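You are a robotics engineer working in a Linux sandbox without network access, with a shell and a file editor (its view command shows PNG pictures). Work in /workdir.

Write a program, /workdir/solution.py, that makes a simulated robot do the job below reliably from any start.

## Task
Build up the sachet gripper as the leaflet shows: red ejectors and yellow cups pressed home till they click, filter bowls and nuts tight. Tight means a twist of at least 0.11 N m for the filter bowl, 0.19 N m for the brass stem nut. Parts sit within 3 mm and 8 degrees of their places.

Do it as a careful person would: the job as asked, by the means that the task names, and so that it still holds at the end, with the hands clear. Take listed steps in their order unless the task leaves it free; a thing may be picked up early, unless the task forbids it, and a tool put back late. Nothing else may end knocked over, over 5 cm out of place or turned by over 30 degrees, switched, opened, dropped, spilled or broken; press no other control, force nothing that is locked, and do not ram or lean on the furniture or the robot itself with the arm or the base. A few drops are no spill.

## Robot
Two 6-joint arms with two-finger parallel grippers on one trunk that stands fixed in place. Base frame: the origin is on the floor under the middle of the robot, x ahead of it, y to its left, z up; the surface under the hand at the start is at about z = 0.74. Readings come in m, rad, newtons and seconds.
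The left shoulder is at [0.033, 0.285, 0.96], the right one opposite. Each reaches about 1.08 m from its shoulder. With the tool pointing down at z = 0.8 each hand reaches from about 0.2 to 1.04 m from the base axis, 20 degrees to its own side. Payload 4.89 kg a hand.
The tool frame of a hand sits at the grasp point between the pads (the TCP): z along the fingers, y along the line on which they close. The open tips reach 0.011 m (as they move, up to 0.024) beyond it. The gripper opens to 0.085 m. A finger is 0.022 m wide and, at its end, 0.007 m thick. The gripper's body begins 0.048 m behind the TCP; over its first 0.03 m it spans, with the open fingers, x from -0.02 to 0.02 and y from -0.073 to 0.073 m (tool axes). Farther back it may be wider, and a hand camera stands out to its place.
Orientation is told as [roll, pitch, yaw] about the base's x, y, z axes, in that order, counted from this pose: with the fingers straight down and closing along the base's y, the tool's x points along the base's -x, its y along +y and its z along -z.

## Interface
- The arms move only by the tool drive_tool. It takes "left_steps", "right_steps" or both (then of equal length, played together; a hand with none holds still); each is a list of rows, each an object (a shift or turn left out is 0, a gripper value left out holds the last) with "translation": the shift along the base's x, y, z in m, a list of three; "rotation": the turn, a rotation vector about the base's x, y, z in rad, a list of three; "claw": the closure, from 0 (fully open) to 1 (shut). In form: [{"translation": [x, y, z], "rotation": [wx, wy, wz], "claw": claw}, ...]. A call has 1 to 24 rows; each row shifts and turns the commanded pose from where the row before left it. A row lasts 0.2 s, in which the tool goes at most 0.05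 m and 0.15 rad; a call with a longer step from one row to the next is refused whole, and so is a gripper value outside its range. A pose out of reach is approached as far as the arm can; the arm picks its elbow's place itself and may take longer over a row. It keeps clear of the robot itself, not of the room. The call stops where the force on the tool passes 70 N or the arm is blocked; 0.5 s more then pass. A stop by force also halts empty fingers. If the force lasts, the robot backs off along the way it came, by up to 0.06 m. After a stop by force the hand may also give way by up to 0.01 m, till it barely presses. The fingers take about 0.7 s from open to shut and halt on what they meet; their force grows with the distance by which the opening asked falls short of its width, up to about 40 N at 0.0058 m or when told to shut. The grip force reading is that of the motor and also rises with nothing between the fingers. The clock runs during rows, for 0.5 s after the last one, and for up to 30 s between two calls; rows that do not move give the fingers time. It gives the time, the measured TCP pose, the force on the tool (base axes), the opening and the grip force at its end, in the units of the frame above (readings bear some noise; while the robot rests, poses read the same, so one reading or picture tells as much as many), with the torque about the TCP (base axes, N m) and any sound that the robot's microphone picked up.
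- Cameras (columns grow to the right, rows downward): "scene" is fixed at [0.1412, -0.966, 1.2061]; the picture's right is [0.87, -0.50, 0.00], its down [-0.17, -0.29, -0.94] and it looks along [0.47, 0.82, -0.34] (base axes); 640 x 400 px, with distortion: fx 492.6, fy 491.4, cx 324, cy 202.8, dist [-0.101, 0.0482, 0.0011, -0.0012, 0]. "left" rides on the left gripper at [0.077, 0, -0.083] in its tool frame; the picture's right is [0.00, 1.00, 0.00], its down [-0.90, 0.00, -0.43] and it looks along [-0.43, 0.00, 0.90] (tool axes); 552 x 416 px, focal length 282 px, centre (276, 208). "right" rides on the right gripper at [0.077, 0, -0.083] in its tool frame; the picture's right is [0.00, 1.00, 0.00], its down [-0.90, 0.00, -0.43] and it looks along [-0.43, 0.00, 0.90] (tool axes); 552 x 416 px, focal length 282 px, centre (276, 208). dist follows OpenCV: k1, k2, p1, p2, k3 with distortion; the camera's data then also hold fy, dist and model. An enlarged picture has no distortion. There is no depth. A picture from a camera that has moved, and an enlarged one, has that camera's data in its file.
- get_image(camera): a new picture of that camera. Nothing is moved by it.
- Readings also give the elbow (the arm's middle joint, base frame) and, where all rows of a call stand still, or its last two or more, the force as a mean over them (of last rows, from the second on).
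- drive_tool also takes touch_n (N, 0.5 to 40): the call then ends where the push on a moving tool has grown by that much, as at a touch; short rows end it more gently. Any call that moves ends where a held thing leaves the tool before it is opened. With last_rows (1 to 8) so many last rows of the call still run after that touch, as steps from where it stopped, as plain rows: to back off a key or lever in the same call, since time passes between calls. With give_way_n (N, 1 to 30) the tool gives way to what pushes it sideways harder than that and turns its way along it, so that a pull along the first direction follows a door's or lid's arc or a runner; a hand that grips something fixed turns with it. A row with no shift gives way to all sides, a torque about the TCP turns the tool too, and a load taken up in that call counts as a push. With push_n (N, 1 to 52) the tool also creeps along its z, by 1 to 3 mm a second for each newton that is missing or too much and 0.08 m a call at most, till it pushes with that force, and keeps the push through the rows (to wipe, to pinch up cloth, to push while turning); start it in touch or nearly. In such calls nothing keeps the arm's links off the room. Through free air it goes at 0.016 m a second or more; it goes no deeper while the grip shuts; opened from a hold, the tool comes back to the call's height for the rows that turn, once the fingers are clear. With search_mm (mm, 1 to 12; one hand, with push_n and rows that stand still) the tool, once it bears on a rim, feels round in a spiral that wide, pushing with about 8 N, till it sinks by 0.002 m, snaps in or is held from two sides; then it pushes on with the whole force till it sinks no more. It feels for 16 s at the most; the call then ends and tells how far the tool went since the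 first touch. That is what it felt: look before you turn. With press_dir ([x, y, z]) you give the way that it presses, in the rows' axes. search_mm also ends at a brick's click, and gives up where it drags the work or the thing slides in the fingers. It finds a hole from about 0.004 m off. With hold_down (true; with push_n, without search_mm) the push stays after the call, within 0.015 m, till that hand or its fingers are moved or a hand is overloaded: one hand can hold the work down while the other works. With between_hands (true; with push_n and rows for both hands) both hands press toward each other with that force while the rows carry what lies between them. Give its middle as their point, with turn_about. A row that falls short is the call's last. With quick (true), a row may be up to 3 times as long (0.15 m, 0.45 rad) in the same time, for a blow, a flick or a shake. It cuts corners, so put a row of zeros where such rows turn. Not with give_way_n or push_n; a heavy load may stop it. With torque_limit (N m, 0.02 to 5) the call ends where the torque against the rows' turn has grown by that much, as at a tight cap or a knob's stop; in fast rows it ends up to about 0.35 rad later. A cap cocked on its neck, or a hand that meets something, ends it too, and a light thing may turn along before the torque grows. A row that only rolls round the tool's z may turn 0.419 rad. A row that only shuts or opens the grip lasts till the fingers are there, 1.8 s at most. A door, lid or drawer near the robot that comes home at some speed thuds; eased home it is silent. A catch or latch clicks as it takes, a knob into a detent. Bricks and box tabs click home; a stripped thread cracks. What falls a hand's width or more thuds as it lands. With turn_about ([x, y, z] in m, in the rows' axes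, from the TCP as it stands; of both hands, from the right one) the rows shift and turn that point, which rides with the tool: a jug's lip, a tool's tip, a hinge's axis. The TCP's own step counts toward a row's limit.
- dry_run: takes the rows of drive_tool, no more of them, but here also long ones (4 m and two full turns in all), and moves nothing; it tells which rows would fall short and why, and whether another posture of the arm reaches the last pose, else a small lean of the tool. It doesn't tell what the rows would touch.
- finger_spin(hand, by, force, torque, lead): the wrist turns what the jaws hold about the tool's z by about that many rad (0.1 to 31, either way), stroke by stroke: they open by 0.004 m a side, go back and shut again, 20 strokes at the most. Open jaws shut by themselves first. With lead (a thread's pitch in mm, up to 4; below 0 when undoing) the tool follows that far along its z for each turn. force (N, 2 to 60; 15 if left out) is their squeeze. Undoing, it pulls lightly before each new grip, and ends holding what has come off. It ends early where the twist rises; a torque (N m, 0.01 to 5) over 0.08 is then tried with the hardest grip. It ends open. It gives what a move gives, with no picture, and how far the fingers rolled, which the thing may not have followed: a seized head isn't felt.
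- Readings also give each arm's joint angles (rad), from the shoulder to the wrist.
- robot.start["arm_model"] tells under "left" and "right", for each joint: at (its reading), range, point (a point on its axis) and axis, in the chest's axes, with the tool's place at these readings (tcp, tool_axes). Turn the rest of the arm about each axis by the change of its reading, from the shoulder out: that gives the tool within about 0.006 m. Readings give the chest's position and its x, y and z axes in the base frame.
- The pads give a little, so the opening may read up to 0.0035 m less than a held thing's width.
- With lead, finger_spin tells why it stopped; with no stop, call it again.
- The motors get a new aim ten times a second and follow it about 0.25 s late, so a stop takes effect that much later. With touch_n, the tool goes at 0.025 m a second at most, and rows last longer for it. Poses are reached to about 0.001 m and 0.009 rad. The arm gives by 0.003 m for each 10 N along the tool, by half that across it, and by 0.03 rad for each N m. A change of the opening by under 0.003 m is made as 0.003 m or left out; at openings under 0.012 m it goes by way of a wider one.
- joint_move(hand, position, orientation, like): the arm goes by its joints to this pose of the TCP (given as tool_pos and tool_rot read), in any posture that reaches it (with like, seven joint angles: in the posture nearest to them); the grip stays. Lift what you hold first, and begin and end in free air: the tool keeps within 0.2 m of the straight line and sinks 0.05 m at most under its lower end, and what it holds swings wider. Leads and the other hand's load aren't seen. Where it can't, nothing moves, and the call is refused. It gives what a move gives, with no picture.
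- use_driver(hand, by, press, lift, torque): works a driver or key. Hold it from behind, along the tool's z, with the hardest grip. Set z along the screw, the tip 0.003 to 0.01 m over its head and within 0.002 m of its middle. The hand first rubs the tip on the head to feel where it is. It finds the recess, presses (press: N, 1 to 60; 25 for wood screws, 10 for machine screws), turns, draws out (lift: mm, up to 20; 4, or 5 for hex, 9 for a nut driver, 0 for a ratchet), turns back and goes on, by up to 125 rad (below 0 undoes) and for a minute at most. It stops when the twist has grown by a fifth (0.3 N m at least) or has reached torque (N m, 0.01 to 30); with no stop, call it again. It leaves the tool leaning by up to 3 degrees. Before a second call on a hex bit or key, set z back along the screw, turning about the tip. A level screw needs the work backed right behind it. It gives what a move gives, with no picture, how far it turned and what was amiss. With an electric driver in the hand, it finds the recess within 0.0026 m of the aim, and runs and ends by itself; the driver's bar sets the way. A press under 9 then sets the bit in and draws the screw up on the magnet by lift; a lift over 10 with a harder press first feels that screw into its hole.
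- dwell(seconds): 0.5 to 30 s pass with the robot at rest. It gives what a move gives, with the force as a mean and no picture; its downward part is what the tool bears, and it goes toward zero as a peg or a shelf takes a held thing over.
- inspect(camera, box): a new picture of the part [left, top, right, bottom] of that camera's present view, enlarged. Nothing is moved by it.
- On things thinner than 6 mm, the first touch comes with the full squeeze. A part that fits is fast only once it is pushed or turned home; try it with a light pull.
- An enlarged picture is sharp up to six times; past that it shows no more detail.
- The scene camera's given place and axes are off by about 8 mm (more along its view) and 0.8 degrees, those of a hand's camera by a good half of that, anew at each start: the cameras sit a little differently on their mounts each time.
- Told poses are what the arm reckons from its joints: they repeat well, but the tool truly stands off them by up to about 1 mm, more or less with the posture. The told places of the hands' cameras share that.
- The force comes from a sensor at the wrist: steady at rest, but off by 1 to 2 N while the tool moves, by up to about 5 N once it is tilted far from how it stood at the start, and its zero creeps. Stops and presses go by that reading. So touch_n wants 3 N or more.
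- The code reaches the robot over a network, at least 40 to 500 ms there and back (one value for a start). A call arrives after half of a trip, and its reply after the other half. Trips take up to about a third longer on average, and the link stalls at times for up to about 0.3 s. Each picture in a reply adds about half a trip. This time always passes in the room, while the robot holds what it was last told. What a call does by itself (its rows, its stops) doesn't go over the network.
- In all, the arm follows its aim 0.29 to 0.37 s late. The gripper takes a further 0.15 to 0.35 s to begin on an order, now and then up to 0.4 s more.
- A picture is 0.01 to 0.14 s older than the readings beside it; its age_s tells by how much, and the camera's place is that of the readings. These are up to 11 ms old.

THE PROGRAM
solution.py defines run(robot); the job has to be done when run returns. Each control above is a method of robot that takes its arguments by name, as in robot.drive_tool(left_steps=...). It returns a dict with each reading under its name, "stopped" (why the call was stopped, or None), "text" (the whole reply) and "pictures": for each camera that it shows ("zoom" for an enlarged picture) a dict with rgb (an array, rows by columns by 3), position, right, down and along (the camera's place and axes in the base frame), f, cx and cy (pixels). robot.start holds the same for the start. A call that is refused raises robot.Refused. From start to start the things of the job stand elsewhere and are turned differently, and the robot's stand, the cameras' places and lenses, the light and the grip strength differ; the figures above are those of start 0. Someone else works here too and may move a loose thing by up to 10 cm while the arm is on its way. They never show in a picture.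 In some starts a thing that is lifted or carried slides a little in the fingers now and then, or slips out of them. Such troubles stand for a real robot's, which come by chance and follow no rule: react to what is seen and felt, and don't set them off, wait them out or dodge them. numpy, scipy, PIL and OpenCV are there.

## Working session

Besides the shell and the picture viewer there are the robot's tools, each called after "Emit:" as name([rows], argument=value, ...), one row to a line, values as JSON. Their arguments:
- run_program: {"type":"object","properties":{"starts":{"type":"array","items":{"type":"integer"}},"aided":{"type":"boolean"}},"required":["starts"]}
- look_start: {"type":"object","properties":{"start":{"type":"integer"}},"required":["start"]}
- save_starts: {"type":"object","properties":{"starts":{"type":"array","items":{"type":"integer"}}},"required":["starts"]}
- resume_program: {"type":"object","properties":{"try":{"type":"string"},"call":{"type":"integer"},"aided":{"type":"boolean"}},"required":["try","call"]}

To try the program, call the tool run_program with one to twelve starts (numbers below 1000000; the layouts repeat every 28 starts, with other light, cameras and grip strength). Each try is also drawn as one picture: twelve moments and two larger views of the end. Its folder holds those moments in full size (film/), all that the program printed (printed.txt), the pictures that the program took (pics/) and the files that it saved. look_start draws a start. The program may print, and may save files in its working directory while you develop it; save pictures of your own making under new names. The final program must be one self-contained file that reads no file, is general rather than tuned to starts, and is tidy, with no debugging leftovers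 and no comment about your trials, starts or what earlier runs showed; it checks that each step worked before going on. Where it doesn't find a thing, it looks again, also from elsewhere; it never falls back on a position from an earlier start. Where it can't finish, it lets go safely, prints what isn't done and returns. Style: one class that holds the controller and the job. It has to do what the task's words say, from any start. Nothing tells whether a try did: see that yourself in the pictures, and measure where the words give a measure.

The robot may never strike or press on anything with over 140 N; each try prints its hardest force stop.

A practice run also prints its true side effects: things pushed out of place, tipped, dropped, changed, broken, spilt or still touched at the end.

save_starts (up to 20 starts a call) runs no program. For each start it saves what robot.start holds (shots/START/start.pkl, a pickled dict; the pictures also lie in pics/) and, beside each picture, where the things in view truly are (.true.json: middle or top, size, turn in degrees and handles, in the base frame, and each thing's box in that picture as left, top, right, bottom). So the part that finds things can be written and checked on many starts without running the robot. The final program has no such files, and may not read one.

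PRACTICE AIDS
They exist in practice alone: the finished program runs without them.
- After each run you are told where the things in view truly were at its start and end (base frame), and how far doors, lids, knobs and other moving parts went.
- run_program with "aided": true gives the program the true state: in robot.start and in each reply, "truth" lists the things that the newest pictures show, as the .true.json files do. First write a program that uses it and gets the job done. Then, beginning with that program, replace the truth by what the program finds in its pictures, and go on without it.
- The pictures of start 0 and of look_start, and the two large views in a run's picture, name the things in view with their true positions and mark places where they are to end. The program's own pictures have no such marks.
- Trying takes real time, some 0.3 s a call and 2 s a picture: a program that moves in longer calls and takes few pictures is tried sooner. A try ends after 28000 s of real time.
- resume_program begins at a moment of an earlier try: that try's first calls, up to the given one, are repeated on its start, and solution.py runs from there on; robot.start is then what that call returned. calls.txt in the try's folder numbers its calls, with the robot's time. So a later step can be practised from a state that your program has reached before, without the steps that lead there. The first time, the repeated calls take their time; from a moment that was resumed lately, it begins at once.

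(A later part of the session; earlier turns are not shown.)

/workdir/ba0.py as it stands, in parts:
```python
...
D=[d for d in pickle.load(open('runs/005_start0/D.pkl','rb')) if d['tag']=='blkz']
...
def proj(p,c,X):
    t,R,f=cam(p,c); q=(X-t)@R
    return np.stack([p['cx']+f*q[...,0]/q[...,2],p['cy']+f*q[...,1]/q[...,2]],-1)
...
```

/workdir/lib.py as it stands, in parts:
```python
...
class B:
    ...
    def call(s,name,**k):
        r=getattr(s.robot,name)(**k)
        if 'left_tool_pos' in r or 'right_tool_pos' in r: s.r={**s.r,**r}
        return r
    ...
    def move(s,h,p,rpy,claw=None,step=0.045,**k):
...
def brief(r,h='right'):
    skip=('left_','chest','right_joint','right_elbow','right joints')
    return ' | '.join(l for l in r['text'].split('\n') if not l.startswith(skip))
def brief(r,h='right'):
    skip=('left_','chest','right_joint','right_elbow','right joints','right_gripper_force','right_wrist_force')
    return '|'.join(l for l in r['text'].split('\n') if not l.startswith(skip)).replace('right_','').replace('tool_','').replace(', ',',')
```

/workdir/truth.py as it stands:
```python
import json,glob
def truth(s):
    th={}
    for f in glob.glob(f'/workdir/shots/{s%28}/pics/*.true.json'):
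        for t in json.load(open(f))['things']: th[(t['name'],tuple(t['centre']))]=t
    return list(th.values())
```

View /workdir/pics/m.png

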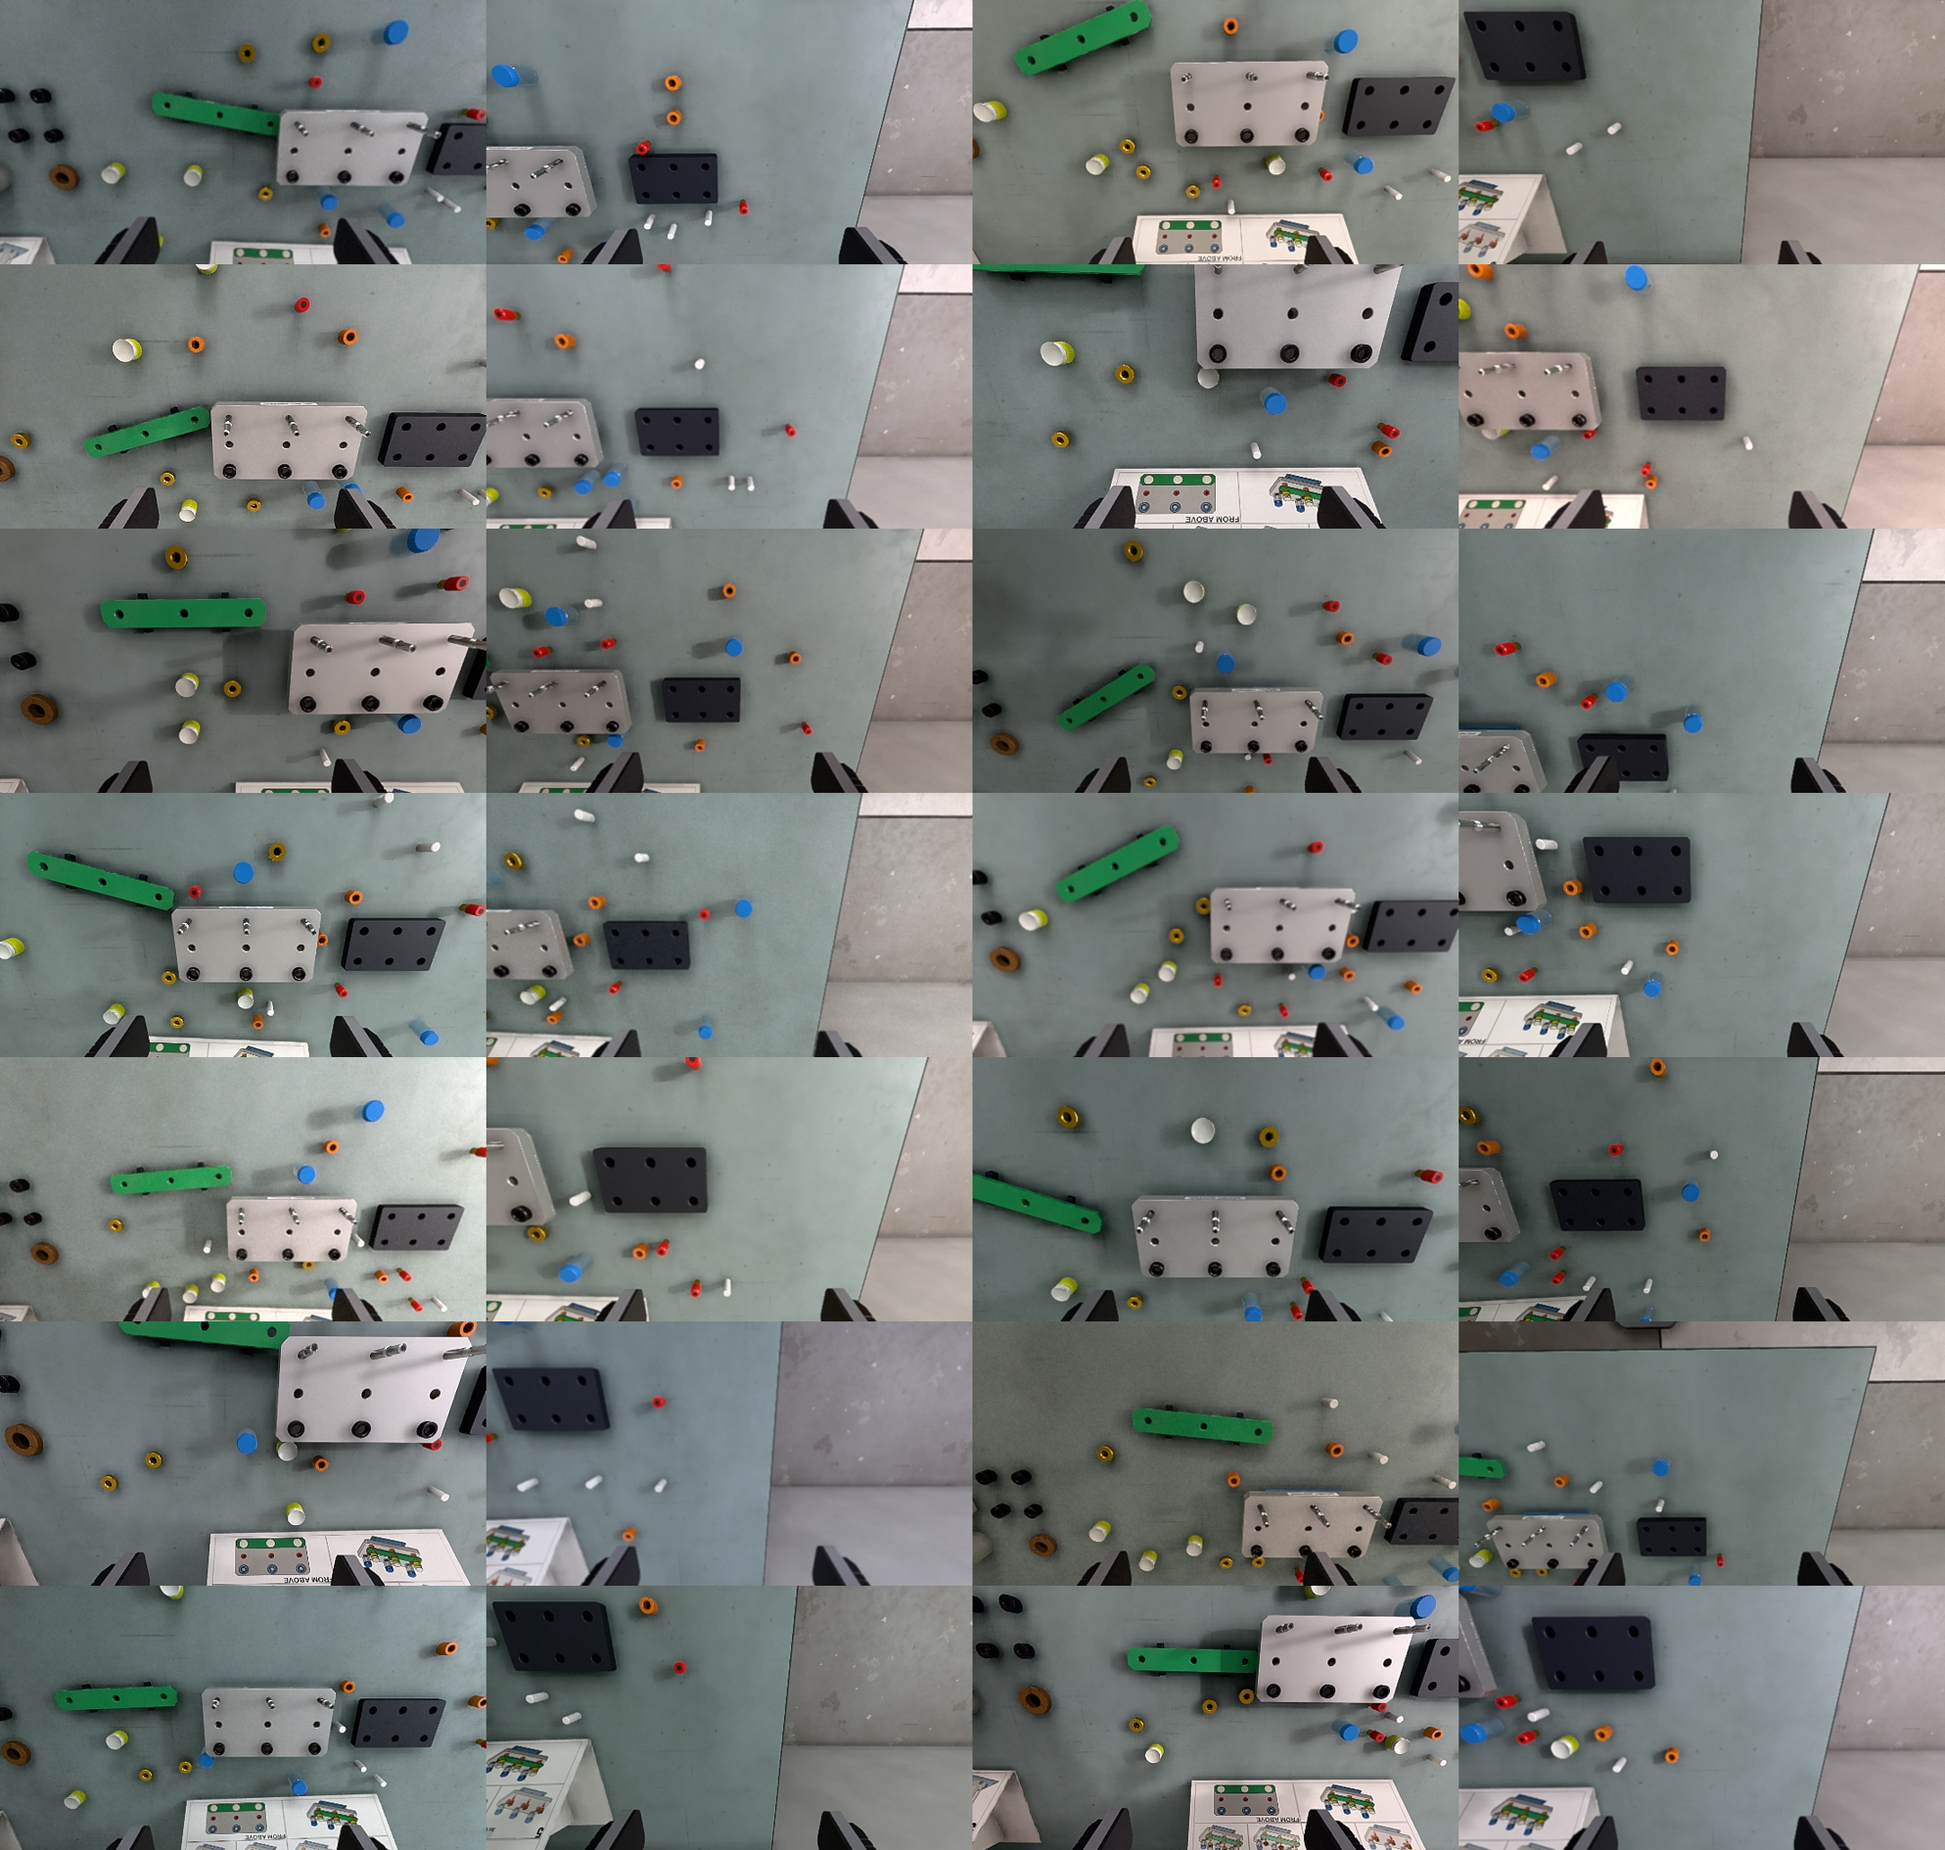

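```bash
cd /workdir; cat lib.py > solution.py; cat >> solution.py <<'E'
import time
def run(robot):
    b=B(robot); T=[time.time()]
    def P(t,r):
        print(t,'%.1f'%(time.time()-T[0]),brief(r).replace('the commanded pose now lies on the row\'s line,as far along as the tool got','')); T[0]=time.time(); return r
    def claw(g): return b.call('drive_tool',right_steps=[{'claw':1-g/0.085}])
    def go(p,yaw=0,step=0.045): return b.move('right',p,[0,0,yaw],step=step)
    def down(dz,n=4,**k): return b.call('drive_tool',right_steps=[{'translation':[0,0,-dz/n]}]*n,**k)
    def roll(a,dz=0,per=0.41,pre=[],**k):
        n=int(np.ceil(abs(a)/per)); return b.call('drive_tool',right_steps=pre+[{'rotation':[0,0,a/n],'translation':[0,0,dz/n]}]*n,**k)
    xy=(0.465,-0.112); to=(0.6702,-0.2351)
    P('claw',claw(0.047)); P('go',go([*xy,0.92])); go([*xy,0.798]); P('grip',claw(0)); go([*xy,0.93]); P('carry',go([*to,0.93]))
    robot.get_image(camera='right'); print('img',time.time()-T[0]); T[0]=time.time()
    robot.inspect(camera='right',box=[200,200,340,305]); print('zoom',time.time()-T[0]); T[0]=time.time()
    print(robot.dry_run(right_steps=[{'translation':[0,0.6,0]}]),time.time()-T[0])
    try: P('quick',roll(2.9,per=1.25,quick=True))
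    except robot.Refused as e: print(e); P('quick',roll(2.9,per=0.44,quick=True))
    P('go',go([*to,0.868],2.9))
    P('touch',down(0.02,4,touch_n=4))
    P('push',b.call('drive_tool',right_steps=[{}]*3,push_n=4))
    for i in range(3):
        try: P('turn push',roll(-5.6,push_n=4,torque_limit=0.06))
        except robot.Refused as e: print(e); P('turn',roll(-5.6,torque_limit=0.06))
        P('back',roll(5.6,pre=[{'claw':1-0.038/0.085}],per=0.44,quick=True))
        P('close',claw(0.027))
    for tq in (0.12,0.16,0.2,0.25,0.3,0.4,0.5,0.7):
        r=P('spin%.2f'%tq,b.call('finger_spin',hand='right',by=5,force=15,torque=tq,lead=2))
        if 'crack' in r['text']: break
E
```

```text
(no output)
```

Emit:
run_program(starts=[0])

```text
start 0: the program ran to its end; ended at 194 s after 31 calls; force stops 0; side effects: none; picture: runs/009_start0/film.png
truly, at the start (base frame, m): filter element middle [0.716, 0.156, 0.758], turned -35.0 degrees; spacer sleeve middle [0.477, 0.112, 0.751], turned -51.0 degrees; filter element middle [0.723, 0.043, 0.758], turned 69.0 degrees; spacer sleeve middle [0.529, 0.108, 0.751], turned -44.0 degrees; filter element middle [0.746, 0.083, 0.758], turned 13.0 degrees; spacer sleeve middle [0.812, -0.148, 0.751], turned -143.0 degrees; backing plate middle [0.58, -0.355, 0.756], turned -100.0 degrees; ejector cartridge middle [0.691, 0.222, 0.758], turned 68.0 degrees; filter bowl middle [0.765, -0.031, 0.765], turned -16.0 degrees; brass stem nut middle [0.728, -0.272, 0.747], turned 123.0 degrees; bellows cup middle [0.685, -0.551, 0.755], turned 22.0 degrees; ejector cartridge middle [0.529, -0.208, 0.758], turned -106.0 degrees; filter bowl middle [0.465, -0.112, 0.765], turned 67.0 degrees; brass stem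 nut middle [0.475, -0.202, 0.747], turned 19.0 degrees; bellows cup middle [0.846, -0.501, 0.755], turned 0.0 degrees; ejector cartridge middle [0.574, 0.056, 0.758], turned -159.0 degrees
truly, at the end (base frame, m): filter element middle [0.716, 0.156, 0.758], turned -35.0 degrees; spacer sleeve middle [0.477, 0.112, 0.751], turned -51.0 degrees; filter element middle [0.723, 0.043, 0.758], turned 69.0 degrees; spacer sleeve middle [0.529, 0.108, 0.751], turned -44.0 degrees; filter element middle [0.746, 0.083, 0.758], turned 13.0 degrees; spacer sleeve middle [0.812, -0.148, 0.751], turned -143.0 degrees; backing plate middle [0.58, -0.355, 0.756], turned -100.0 degrees; ejector cartridge middle [0.691, 0.222, 0.758], turned 68.0 degrees; filter bowl middle [0.765, -0.031, 0.765], turned -16.0 degrees; brass stem nut middle [0.728, -0.272, 0.747], turned 123.0 degrees; bellows cup middle [0.685, -0.551, 0.755], turned 22.0 degrees; ejector cartridge middle [0.529, -0.208, 0.758], turned -106.0 degrees; filter bowl middle [0.67, -0.235, 0.82], turned -141.0 degrees; brass stem nut middle [0.475, -0.202, 0.747], turned 19.0 degrees; bellows cup middle [0.846, -0.501, 0.755], turned 0.0 degrees; ejector cartridge middle [0.574, 0.056, 0.758], turned -159.0 degrees
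 1.6 time: 37.9|pos: [0.67,-0.2348,0.8533]|rot: [0.004,0.0,2.904]|mean force: [0.12,0.39,-0.04]|moment: [-0.11,0.04,0.02]|finger_gap: 0.0288
turn push 10.1 time: 43.7|pos: [0.6699,-0.2348,0.851]|rot: [-0.004,0.003,-2.691]|moment: [0.01,0.04,0.03]|finger_gap: 0.0288
back 3.8 time: 47.7|pos: [0.67,-0.2346,0.8501]|rot: [0.004,0.002,2.906]|moment: [0.03,0.01,0.01]|finger_gap: 0.0384
close 1.4 time: 49.1|pos: [0.67,-0.2348,0.8501]|rot: [0.002,0.002,2.906]|mean force: [-0.01,-0.45,0.48]|moment: [0.03,0.02,0.01]|finger_gap: 0.0288
spin0.12 20.1 time: 66.1|pos: [0.6697,-0.2345,0.8499]|rot: [0.004,0.002,1.703]|mean force: [-0.56,0.23,0.01]|moment: [-0.02,-0.04,0.01]|finger_gap: 0.0437|fingers rolled: 1.833|strokes: 3|stopped: the twist at the wrist rose to the torque asked for
spin0.16 14.9 time: 79.1|pos: [0.6697,-0.2345,0.8502]|rot: [0.002,0.001,1.607]|mean force: [0.23,0.02,-0.18]|moment: [0.01,0.05,0.01]|finger_gap: 0.0424|fingers rolled: 0.0|strokes: 2|stopped: the twist at the wrist rose to the torque asked for
spin0.20 13.3 time: 92.3|pos: [0.6698,-0.2341,0.8505]|rot: [0.0,0.002,1.438]|mean force: [0.02,0.34,-0.29]|moment: [-0.05,-0.04,0.0]|finger_gap: 0.0424|fingers rolled: 0.0|strokes: 2|stopped: the twist at the wrist rose to the torque asked for
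spin0.25 11.3 time: 105.0|pos: [0.67,-0.2339,0.8507]|rot: [-0.001,0.0,1.355]|mean force: [0.16,-0.27,-0.1]|moment: [0.05,0.04,0.01]|finger_gap: 0.0424|fingers rolled: 0.0|strokes: 2|stopped: the twist at the wrist rose to the torque asked for
spin0.30 12.9 time: 118.5|pos: [0.6702,-0.2338,0.851]|rot: [-0.002,0.0,1.211]|mean force: [0.07,-0.17,-0.42]|moment: [0.0,0.02,0.01]|finger_gap: 0.0428|fingers rolled: 0.0|strokes: 2|stopped: the twist at the wrist rose to the torque asked for
spin0.40 13.5 time: 131.9|pos: [0.6706,-0.2337,0.8514]|rot: [-0.003,0.0,0.946]|mean force: [0.02,0.06,-0.23]|moment: [-0.06,0.03,0.0]|finger_gap: 0.0433|fingers rolled: 0.087|strokes: 2|stopped: the twist at the wrist rose to the torque asked for
spin0.50 14.7 time: 146.6|pos: [0.6717,-0.2339,0.8518]|rot: [-0.005,-0.002,0.419]|mean force: [0.28,-0.16,0.01]|moment: [0.04,0.01,0.0]|finger_gap: 0.0424|fingers rolled: 0.471|strokes: 2|stopped: the twist at the wrist rose to the torque asked for
spin0.70 54.2 time: 194.0|pos: [0.6704,-0.2349,0.852]|rot: [-0.003,-0.005,-0.037]|mean force: [0.08,0.4,-0.48]|moment: [-0.08,0.06,0.0]|finger_gap: 0.0424|fingers rolled: 2.967|strokes: 6|stopped: the twist at the wrist rose to the torque asked for
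```

```bash
cd /workdir; d=$(ls -d runs/* | tail -1); head -n -8 $d/printed.txt | cut -c1-900
```

```text
claw 1.2 time: 1.4|pos: [0.5097,-0.2329,1.0979]|rot: [0.0,-0.002,0.002]|mean force: [-0.22,-0.1,0.19]|moment: [0.02,-0.09,0.01]|finger_gap: 0.0473
go 1.7 time: 3.2|pos: [0.4646,-0.1114,0.9195]|rot: [-0.002,0.0,0.002]|moment: [0.0,0.03,0.0]|finger_gap: 0.0473
grip 3.2 time: 6.2|pos: [0.4656,-0.1126,0.7979]|rot: [0.0,0.0,0.002]|mean force: [-0.24,-0.12,0.56]|moment: [-0.04,-0.02,0.02]|finger_gap: 0.0288
carry 6.2 time: 9.6|pos: [0.6708,-0.2353,0.9302]|rot: [0.005,-0.004,0.002]|moment: [-0.04,-0.02,0.0]|finger_gap: 0.0288
img 1.0195386409759521
zoom 0.8477041721343994
{'stopped': None, 'text': 'right hand would fall short: row 1 (row 1: the arm would meet the other arm; short by 0.206 m and 0.0 rad; no clear posture reaches the last pose from here)', 'right hand would fall short': 'row 1 (row 1: the arm would meet the other arm; short by 0.206 m and 0.0 rad; no clear posture reaches the last pose from here)', 'pictures': {}} 0.5060329437255859
row 1 steps farther than a row can; nothing moved
quick 4.6 time: 12.3|pos: [0.6706,-0.2348,0.93]|rot: [0.002,-0.003,2.897]|moment: [-0.07,-0.04,0.01]|finger_gap: 0.0288
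go 2.5 time: 13.5|pos: [0.6704,-0.2347,0.8677]|rot: [-0.002,0.002,2.906]|moment: [0.02,0.04,0.01]|finger_gap: 0.0288
touch 2.0 time: 14.8|pos: [0.6698,-0.2348,0.8603]|rot: [-0.002,-0.002,2.906]|moment: [0.07,0.1,-0.01]|finger_gap: 0.0288|stopped in row 3 (right hand): the force on the tool changed by as much as was asked; 
push 2.0 time: 16.3|pos: [0.6698,-0.2349,0.8599]|rot: [-0.002,-0.002,2.906]|mean force: [-1.24,0.07,0.63]|moment: [0.08,-0.01,0.0]|finger_gap: 0.0288
turn push 9.5 time: 21.2|pos: [0.6695,-0.2351,0.8573]|rot: [-0.002,-0.003,-2.697]|moment: [-0.04,0.03,0.03]|finger_gap: 0.0288
back 5.3 time: 25.6|pos: [0.6704,-0.2356,0.8561]|rot: [0.0,0.0,2.904]|moment: [-0.01,-0.01,0.0]|finger_gap: 0.0376
close 1.8 time: 27.0|pos: [0.6706,-0.2352,0.8561]|rot: [-0.001,0.0,2.904]|mean force: [0.69,1.16,0.21]|moment: [0.01,0.06,0.0]|finger_gap: 0.0288
turn push 10.3 time: 32.4|pos: [0.6704,-0.2348,0.8542]|rot: [-0.002,0.004,-2.693]|moment: [-0.06,-0.07,0.03]|finger_gap: 0.0288
back 4.5 time: 36.4|pos: [0.67,-0.2347,0.8533]|rot: [0.004,0.0,2.902]|moment: [-0.1,0.03,0.01]|finger_gap: 0.038
close 1.6 time: 37.9|pos: [0.67,-0.2348,0.8533]|rot: [0.004,0.0,2.904]|mean force: [0.12,0.39,-0.04]|moment: [-0.11,0.04,0.02]|finger_gap: 0.0288
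turn push 10.1 time: 43.7|pos: [0.6699,-0.2348,0.851]|rot: [-0.004,0.003,-2.691]|moment: [0.01,0.04,0.03]|finger_gap: 0.0288
back 3.8 time: 47.7|pos: [0.67,-0.2346,0.8501]|rot: [0.004,0.002,2.906]|moment: [0.03,0.01,0.01]|finger_gap: 0.0384
close 1.4 time: 49.1|pos: [0.67,-0.2348,0.8501]|rot: [0.002,0.002,2.906]|mean force: [-0.01,-0.45,0.48]|moment: [0.03,0.02,0.01]|finger_gap: 0.0288
```

```bash
cd /workdir; cat > t2.py <<'E'
import pickle,numpy as np,cv2,glob
from truth import *
from ba0 import proj
np.set_printoptions(precision=2,suppress=True,linewidth=150)
out={}; tabs=[]
for d in sorted(glob.glob('shots/*')):
    s=int(d.split('/')[1]); st=pickle.load(open(d+'/start.pkl','rb'))
    for cam in ('left','right'):
        p=st['pictures'][cam]; im=cv2.GaussianBlur(p['rgb'].astype('f4'),(0,0),0.7)
        tab=np.median(im[:240,100:400].reshape(-1,3),0); tabs.append(tab)
        n=im/tab*np.array([0.9,1,0.97])
        mx=n.max(2);mn=n.min(2)
        hsv=cv2.cvtColor((n/4).astype('f4'),cv2.COLOR_RGB2HSV)
        for t in json.load(open(f'{d}/pics/000_{cam}.true.json'))['things']:
            if 'box' not in t: continue
            l,u,r,b=t['box']
            if b>250 or r-l<7 or b-u<7: continue
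            h=hsv[u:b,l:r].reshape(-1,3).copy(); h[:,2]*=4
            k=t['name']
            for key,score in ((k,h[:,1]*h[:,2]),(k+' W',h[:,2]*(1-h[:,1]))):
                if key.endswith('W')!=(k=='filter element') and k!='bellows cup': continue
                i=np.argsort(-score)[:len(h)//3]; q=h[i]; q[:,0]=(q[:,0]+40)%360-40
                out.setdefault(key,[]).append(np.median(q,0))
for k,v in out.items(): print(k,len(v),*np.percentile(v,[1,10,50,90,99],axis=0).T)
tabs=np.array(tabs); print(np.percentile(np.c_[tabs[:,0]/tabs[:,1],tabs[:,2]/tabs[:,1],tabs[:,1]],[0,10,50,90,100],axis=0).T)
for d in pickle.load(open('runs/005_start0/D.pkl','rb'))[:16]:
    p=d['pic'];c=np.load('c0.npy')[:7]
    u,v=proj(p,c,np.array([0.65,-0.12,0.795])).astype(int); q=p['rgb'][v-5:v+5,u-5:u+5].mean((0,1)); print(d['tag'],int(q[1]),(q/q[1])[[0,2]].round(3),end='; ')
E
python3 t2.py
```

```text
filter element W 118 [ 19.52  44.23 119.92 183.41 226.17] [0.01 0.02 0.03 0.04 0.09] [1.01 1.42 1.6  1.8  1.94]
spacer sleeve 112 [22.29 25.3  28.33 30.15 31.43] [0.61 0.73 0.83 0.91 0.97] [0.97 1.17 1.38 1.59 1.71]
ejector cartridge 121 [-1.6  -0.06  1.54  2.93  4.41] [0.61 0.76 0.83 0.91 0.95] [0.89 1.11 1.25 1.4  1.47]
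brass stem nut 53 [43.   43.6  44.59 45.42 46.29] [0.8  0.82 0.89 0.93 0.95] [0.77 0.83 1.05 1.26 1.37]
filter bowl 75 [195.8  207.78 209.29 211.8  213.39] [0.28 0.72 0.83 0.89 0.92] [0.83 1.2  1.38 1.65 1.74]
backing plate 34 [143.13 143.9  145.67 147.02 148.09] [0.7  0.72 0.77 0.82 0.84] [0.87 0.93 1.02 1.09 1.11]
bellows cup 60 [54.45 64.47 66.53 76.85 80.04] [0.06 0.08 0.52 0.94 0.98] [0.61 0.81 1.2  1.46 1.64]
bellows cup W 60 [36.46 54.9  78.08 87.84 99.29] [0.03 0.03 0.05 0.11 0.42] [0.62 1.09 1.61 1.79 1.85]
[[  0.84   0.9    0.93   0.97   1.02]
 [  0.88   0.93   0.97   1.     1.07]
 [ 88.68 103.46 124.21 148.93 172.52]]
blk 185 [1.04 0.96]; blkz 172 [1.04 0.96]; blk 162 [1.04 0.96]; blkz 147 [1.04 0.96]; blk 156 [1.04 0.96]; blkz 150 [1.04 0.96]; blk 183 [1.04 0.97]; blkz 159 [1.04 0.97]; blk 201 [1.04 0.96]; blkz 173 [1.04 0.96]; blk 192 [1.04 0.97]; blkz 206 [1.04 0.97]; blk 205 [1.04 0.97]; blkz 189 [1.04 0.97]; blk 174 [1.04 0.96]; blkz 165 [1.04 0.96]; 
```

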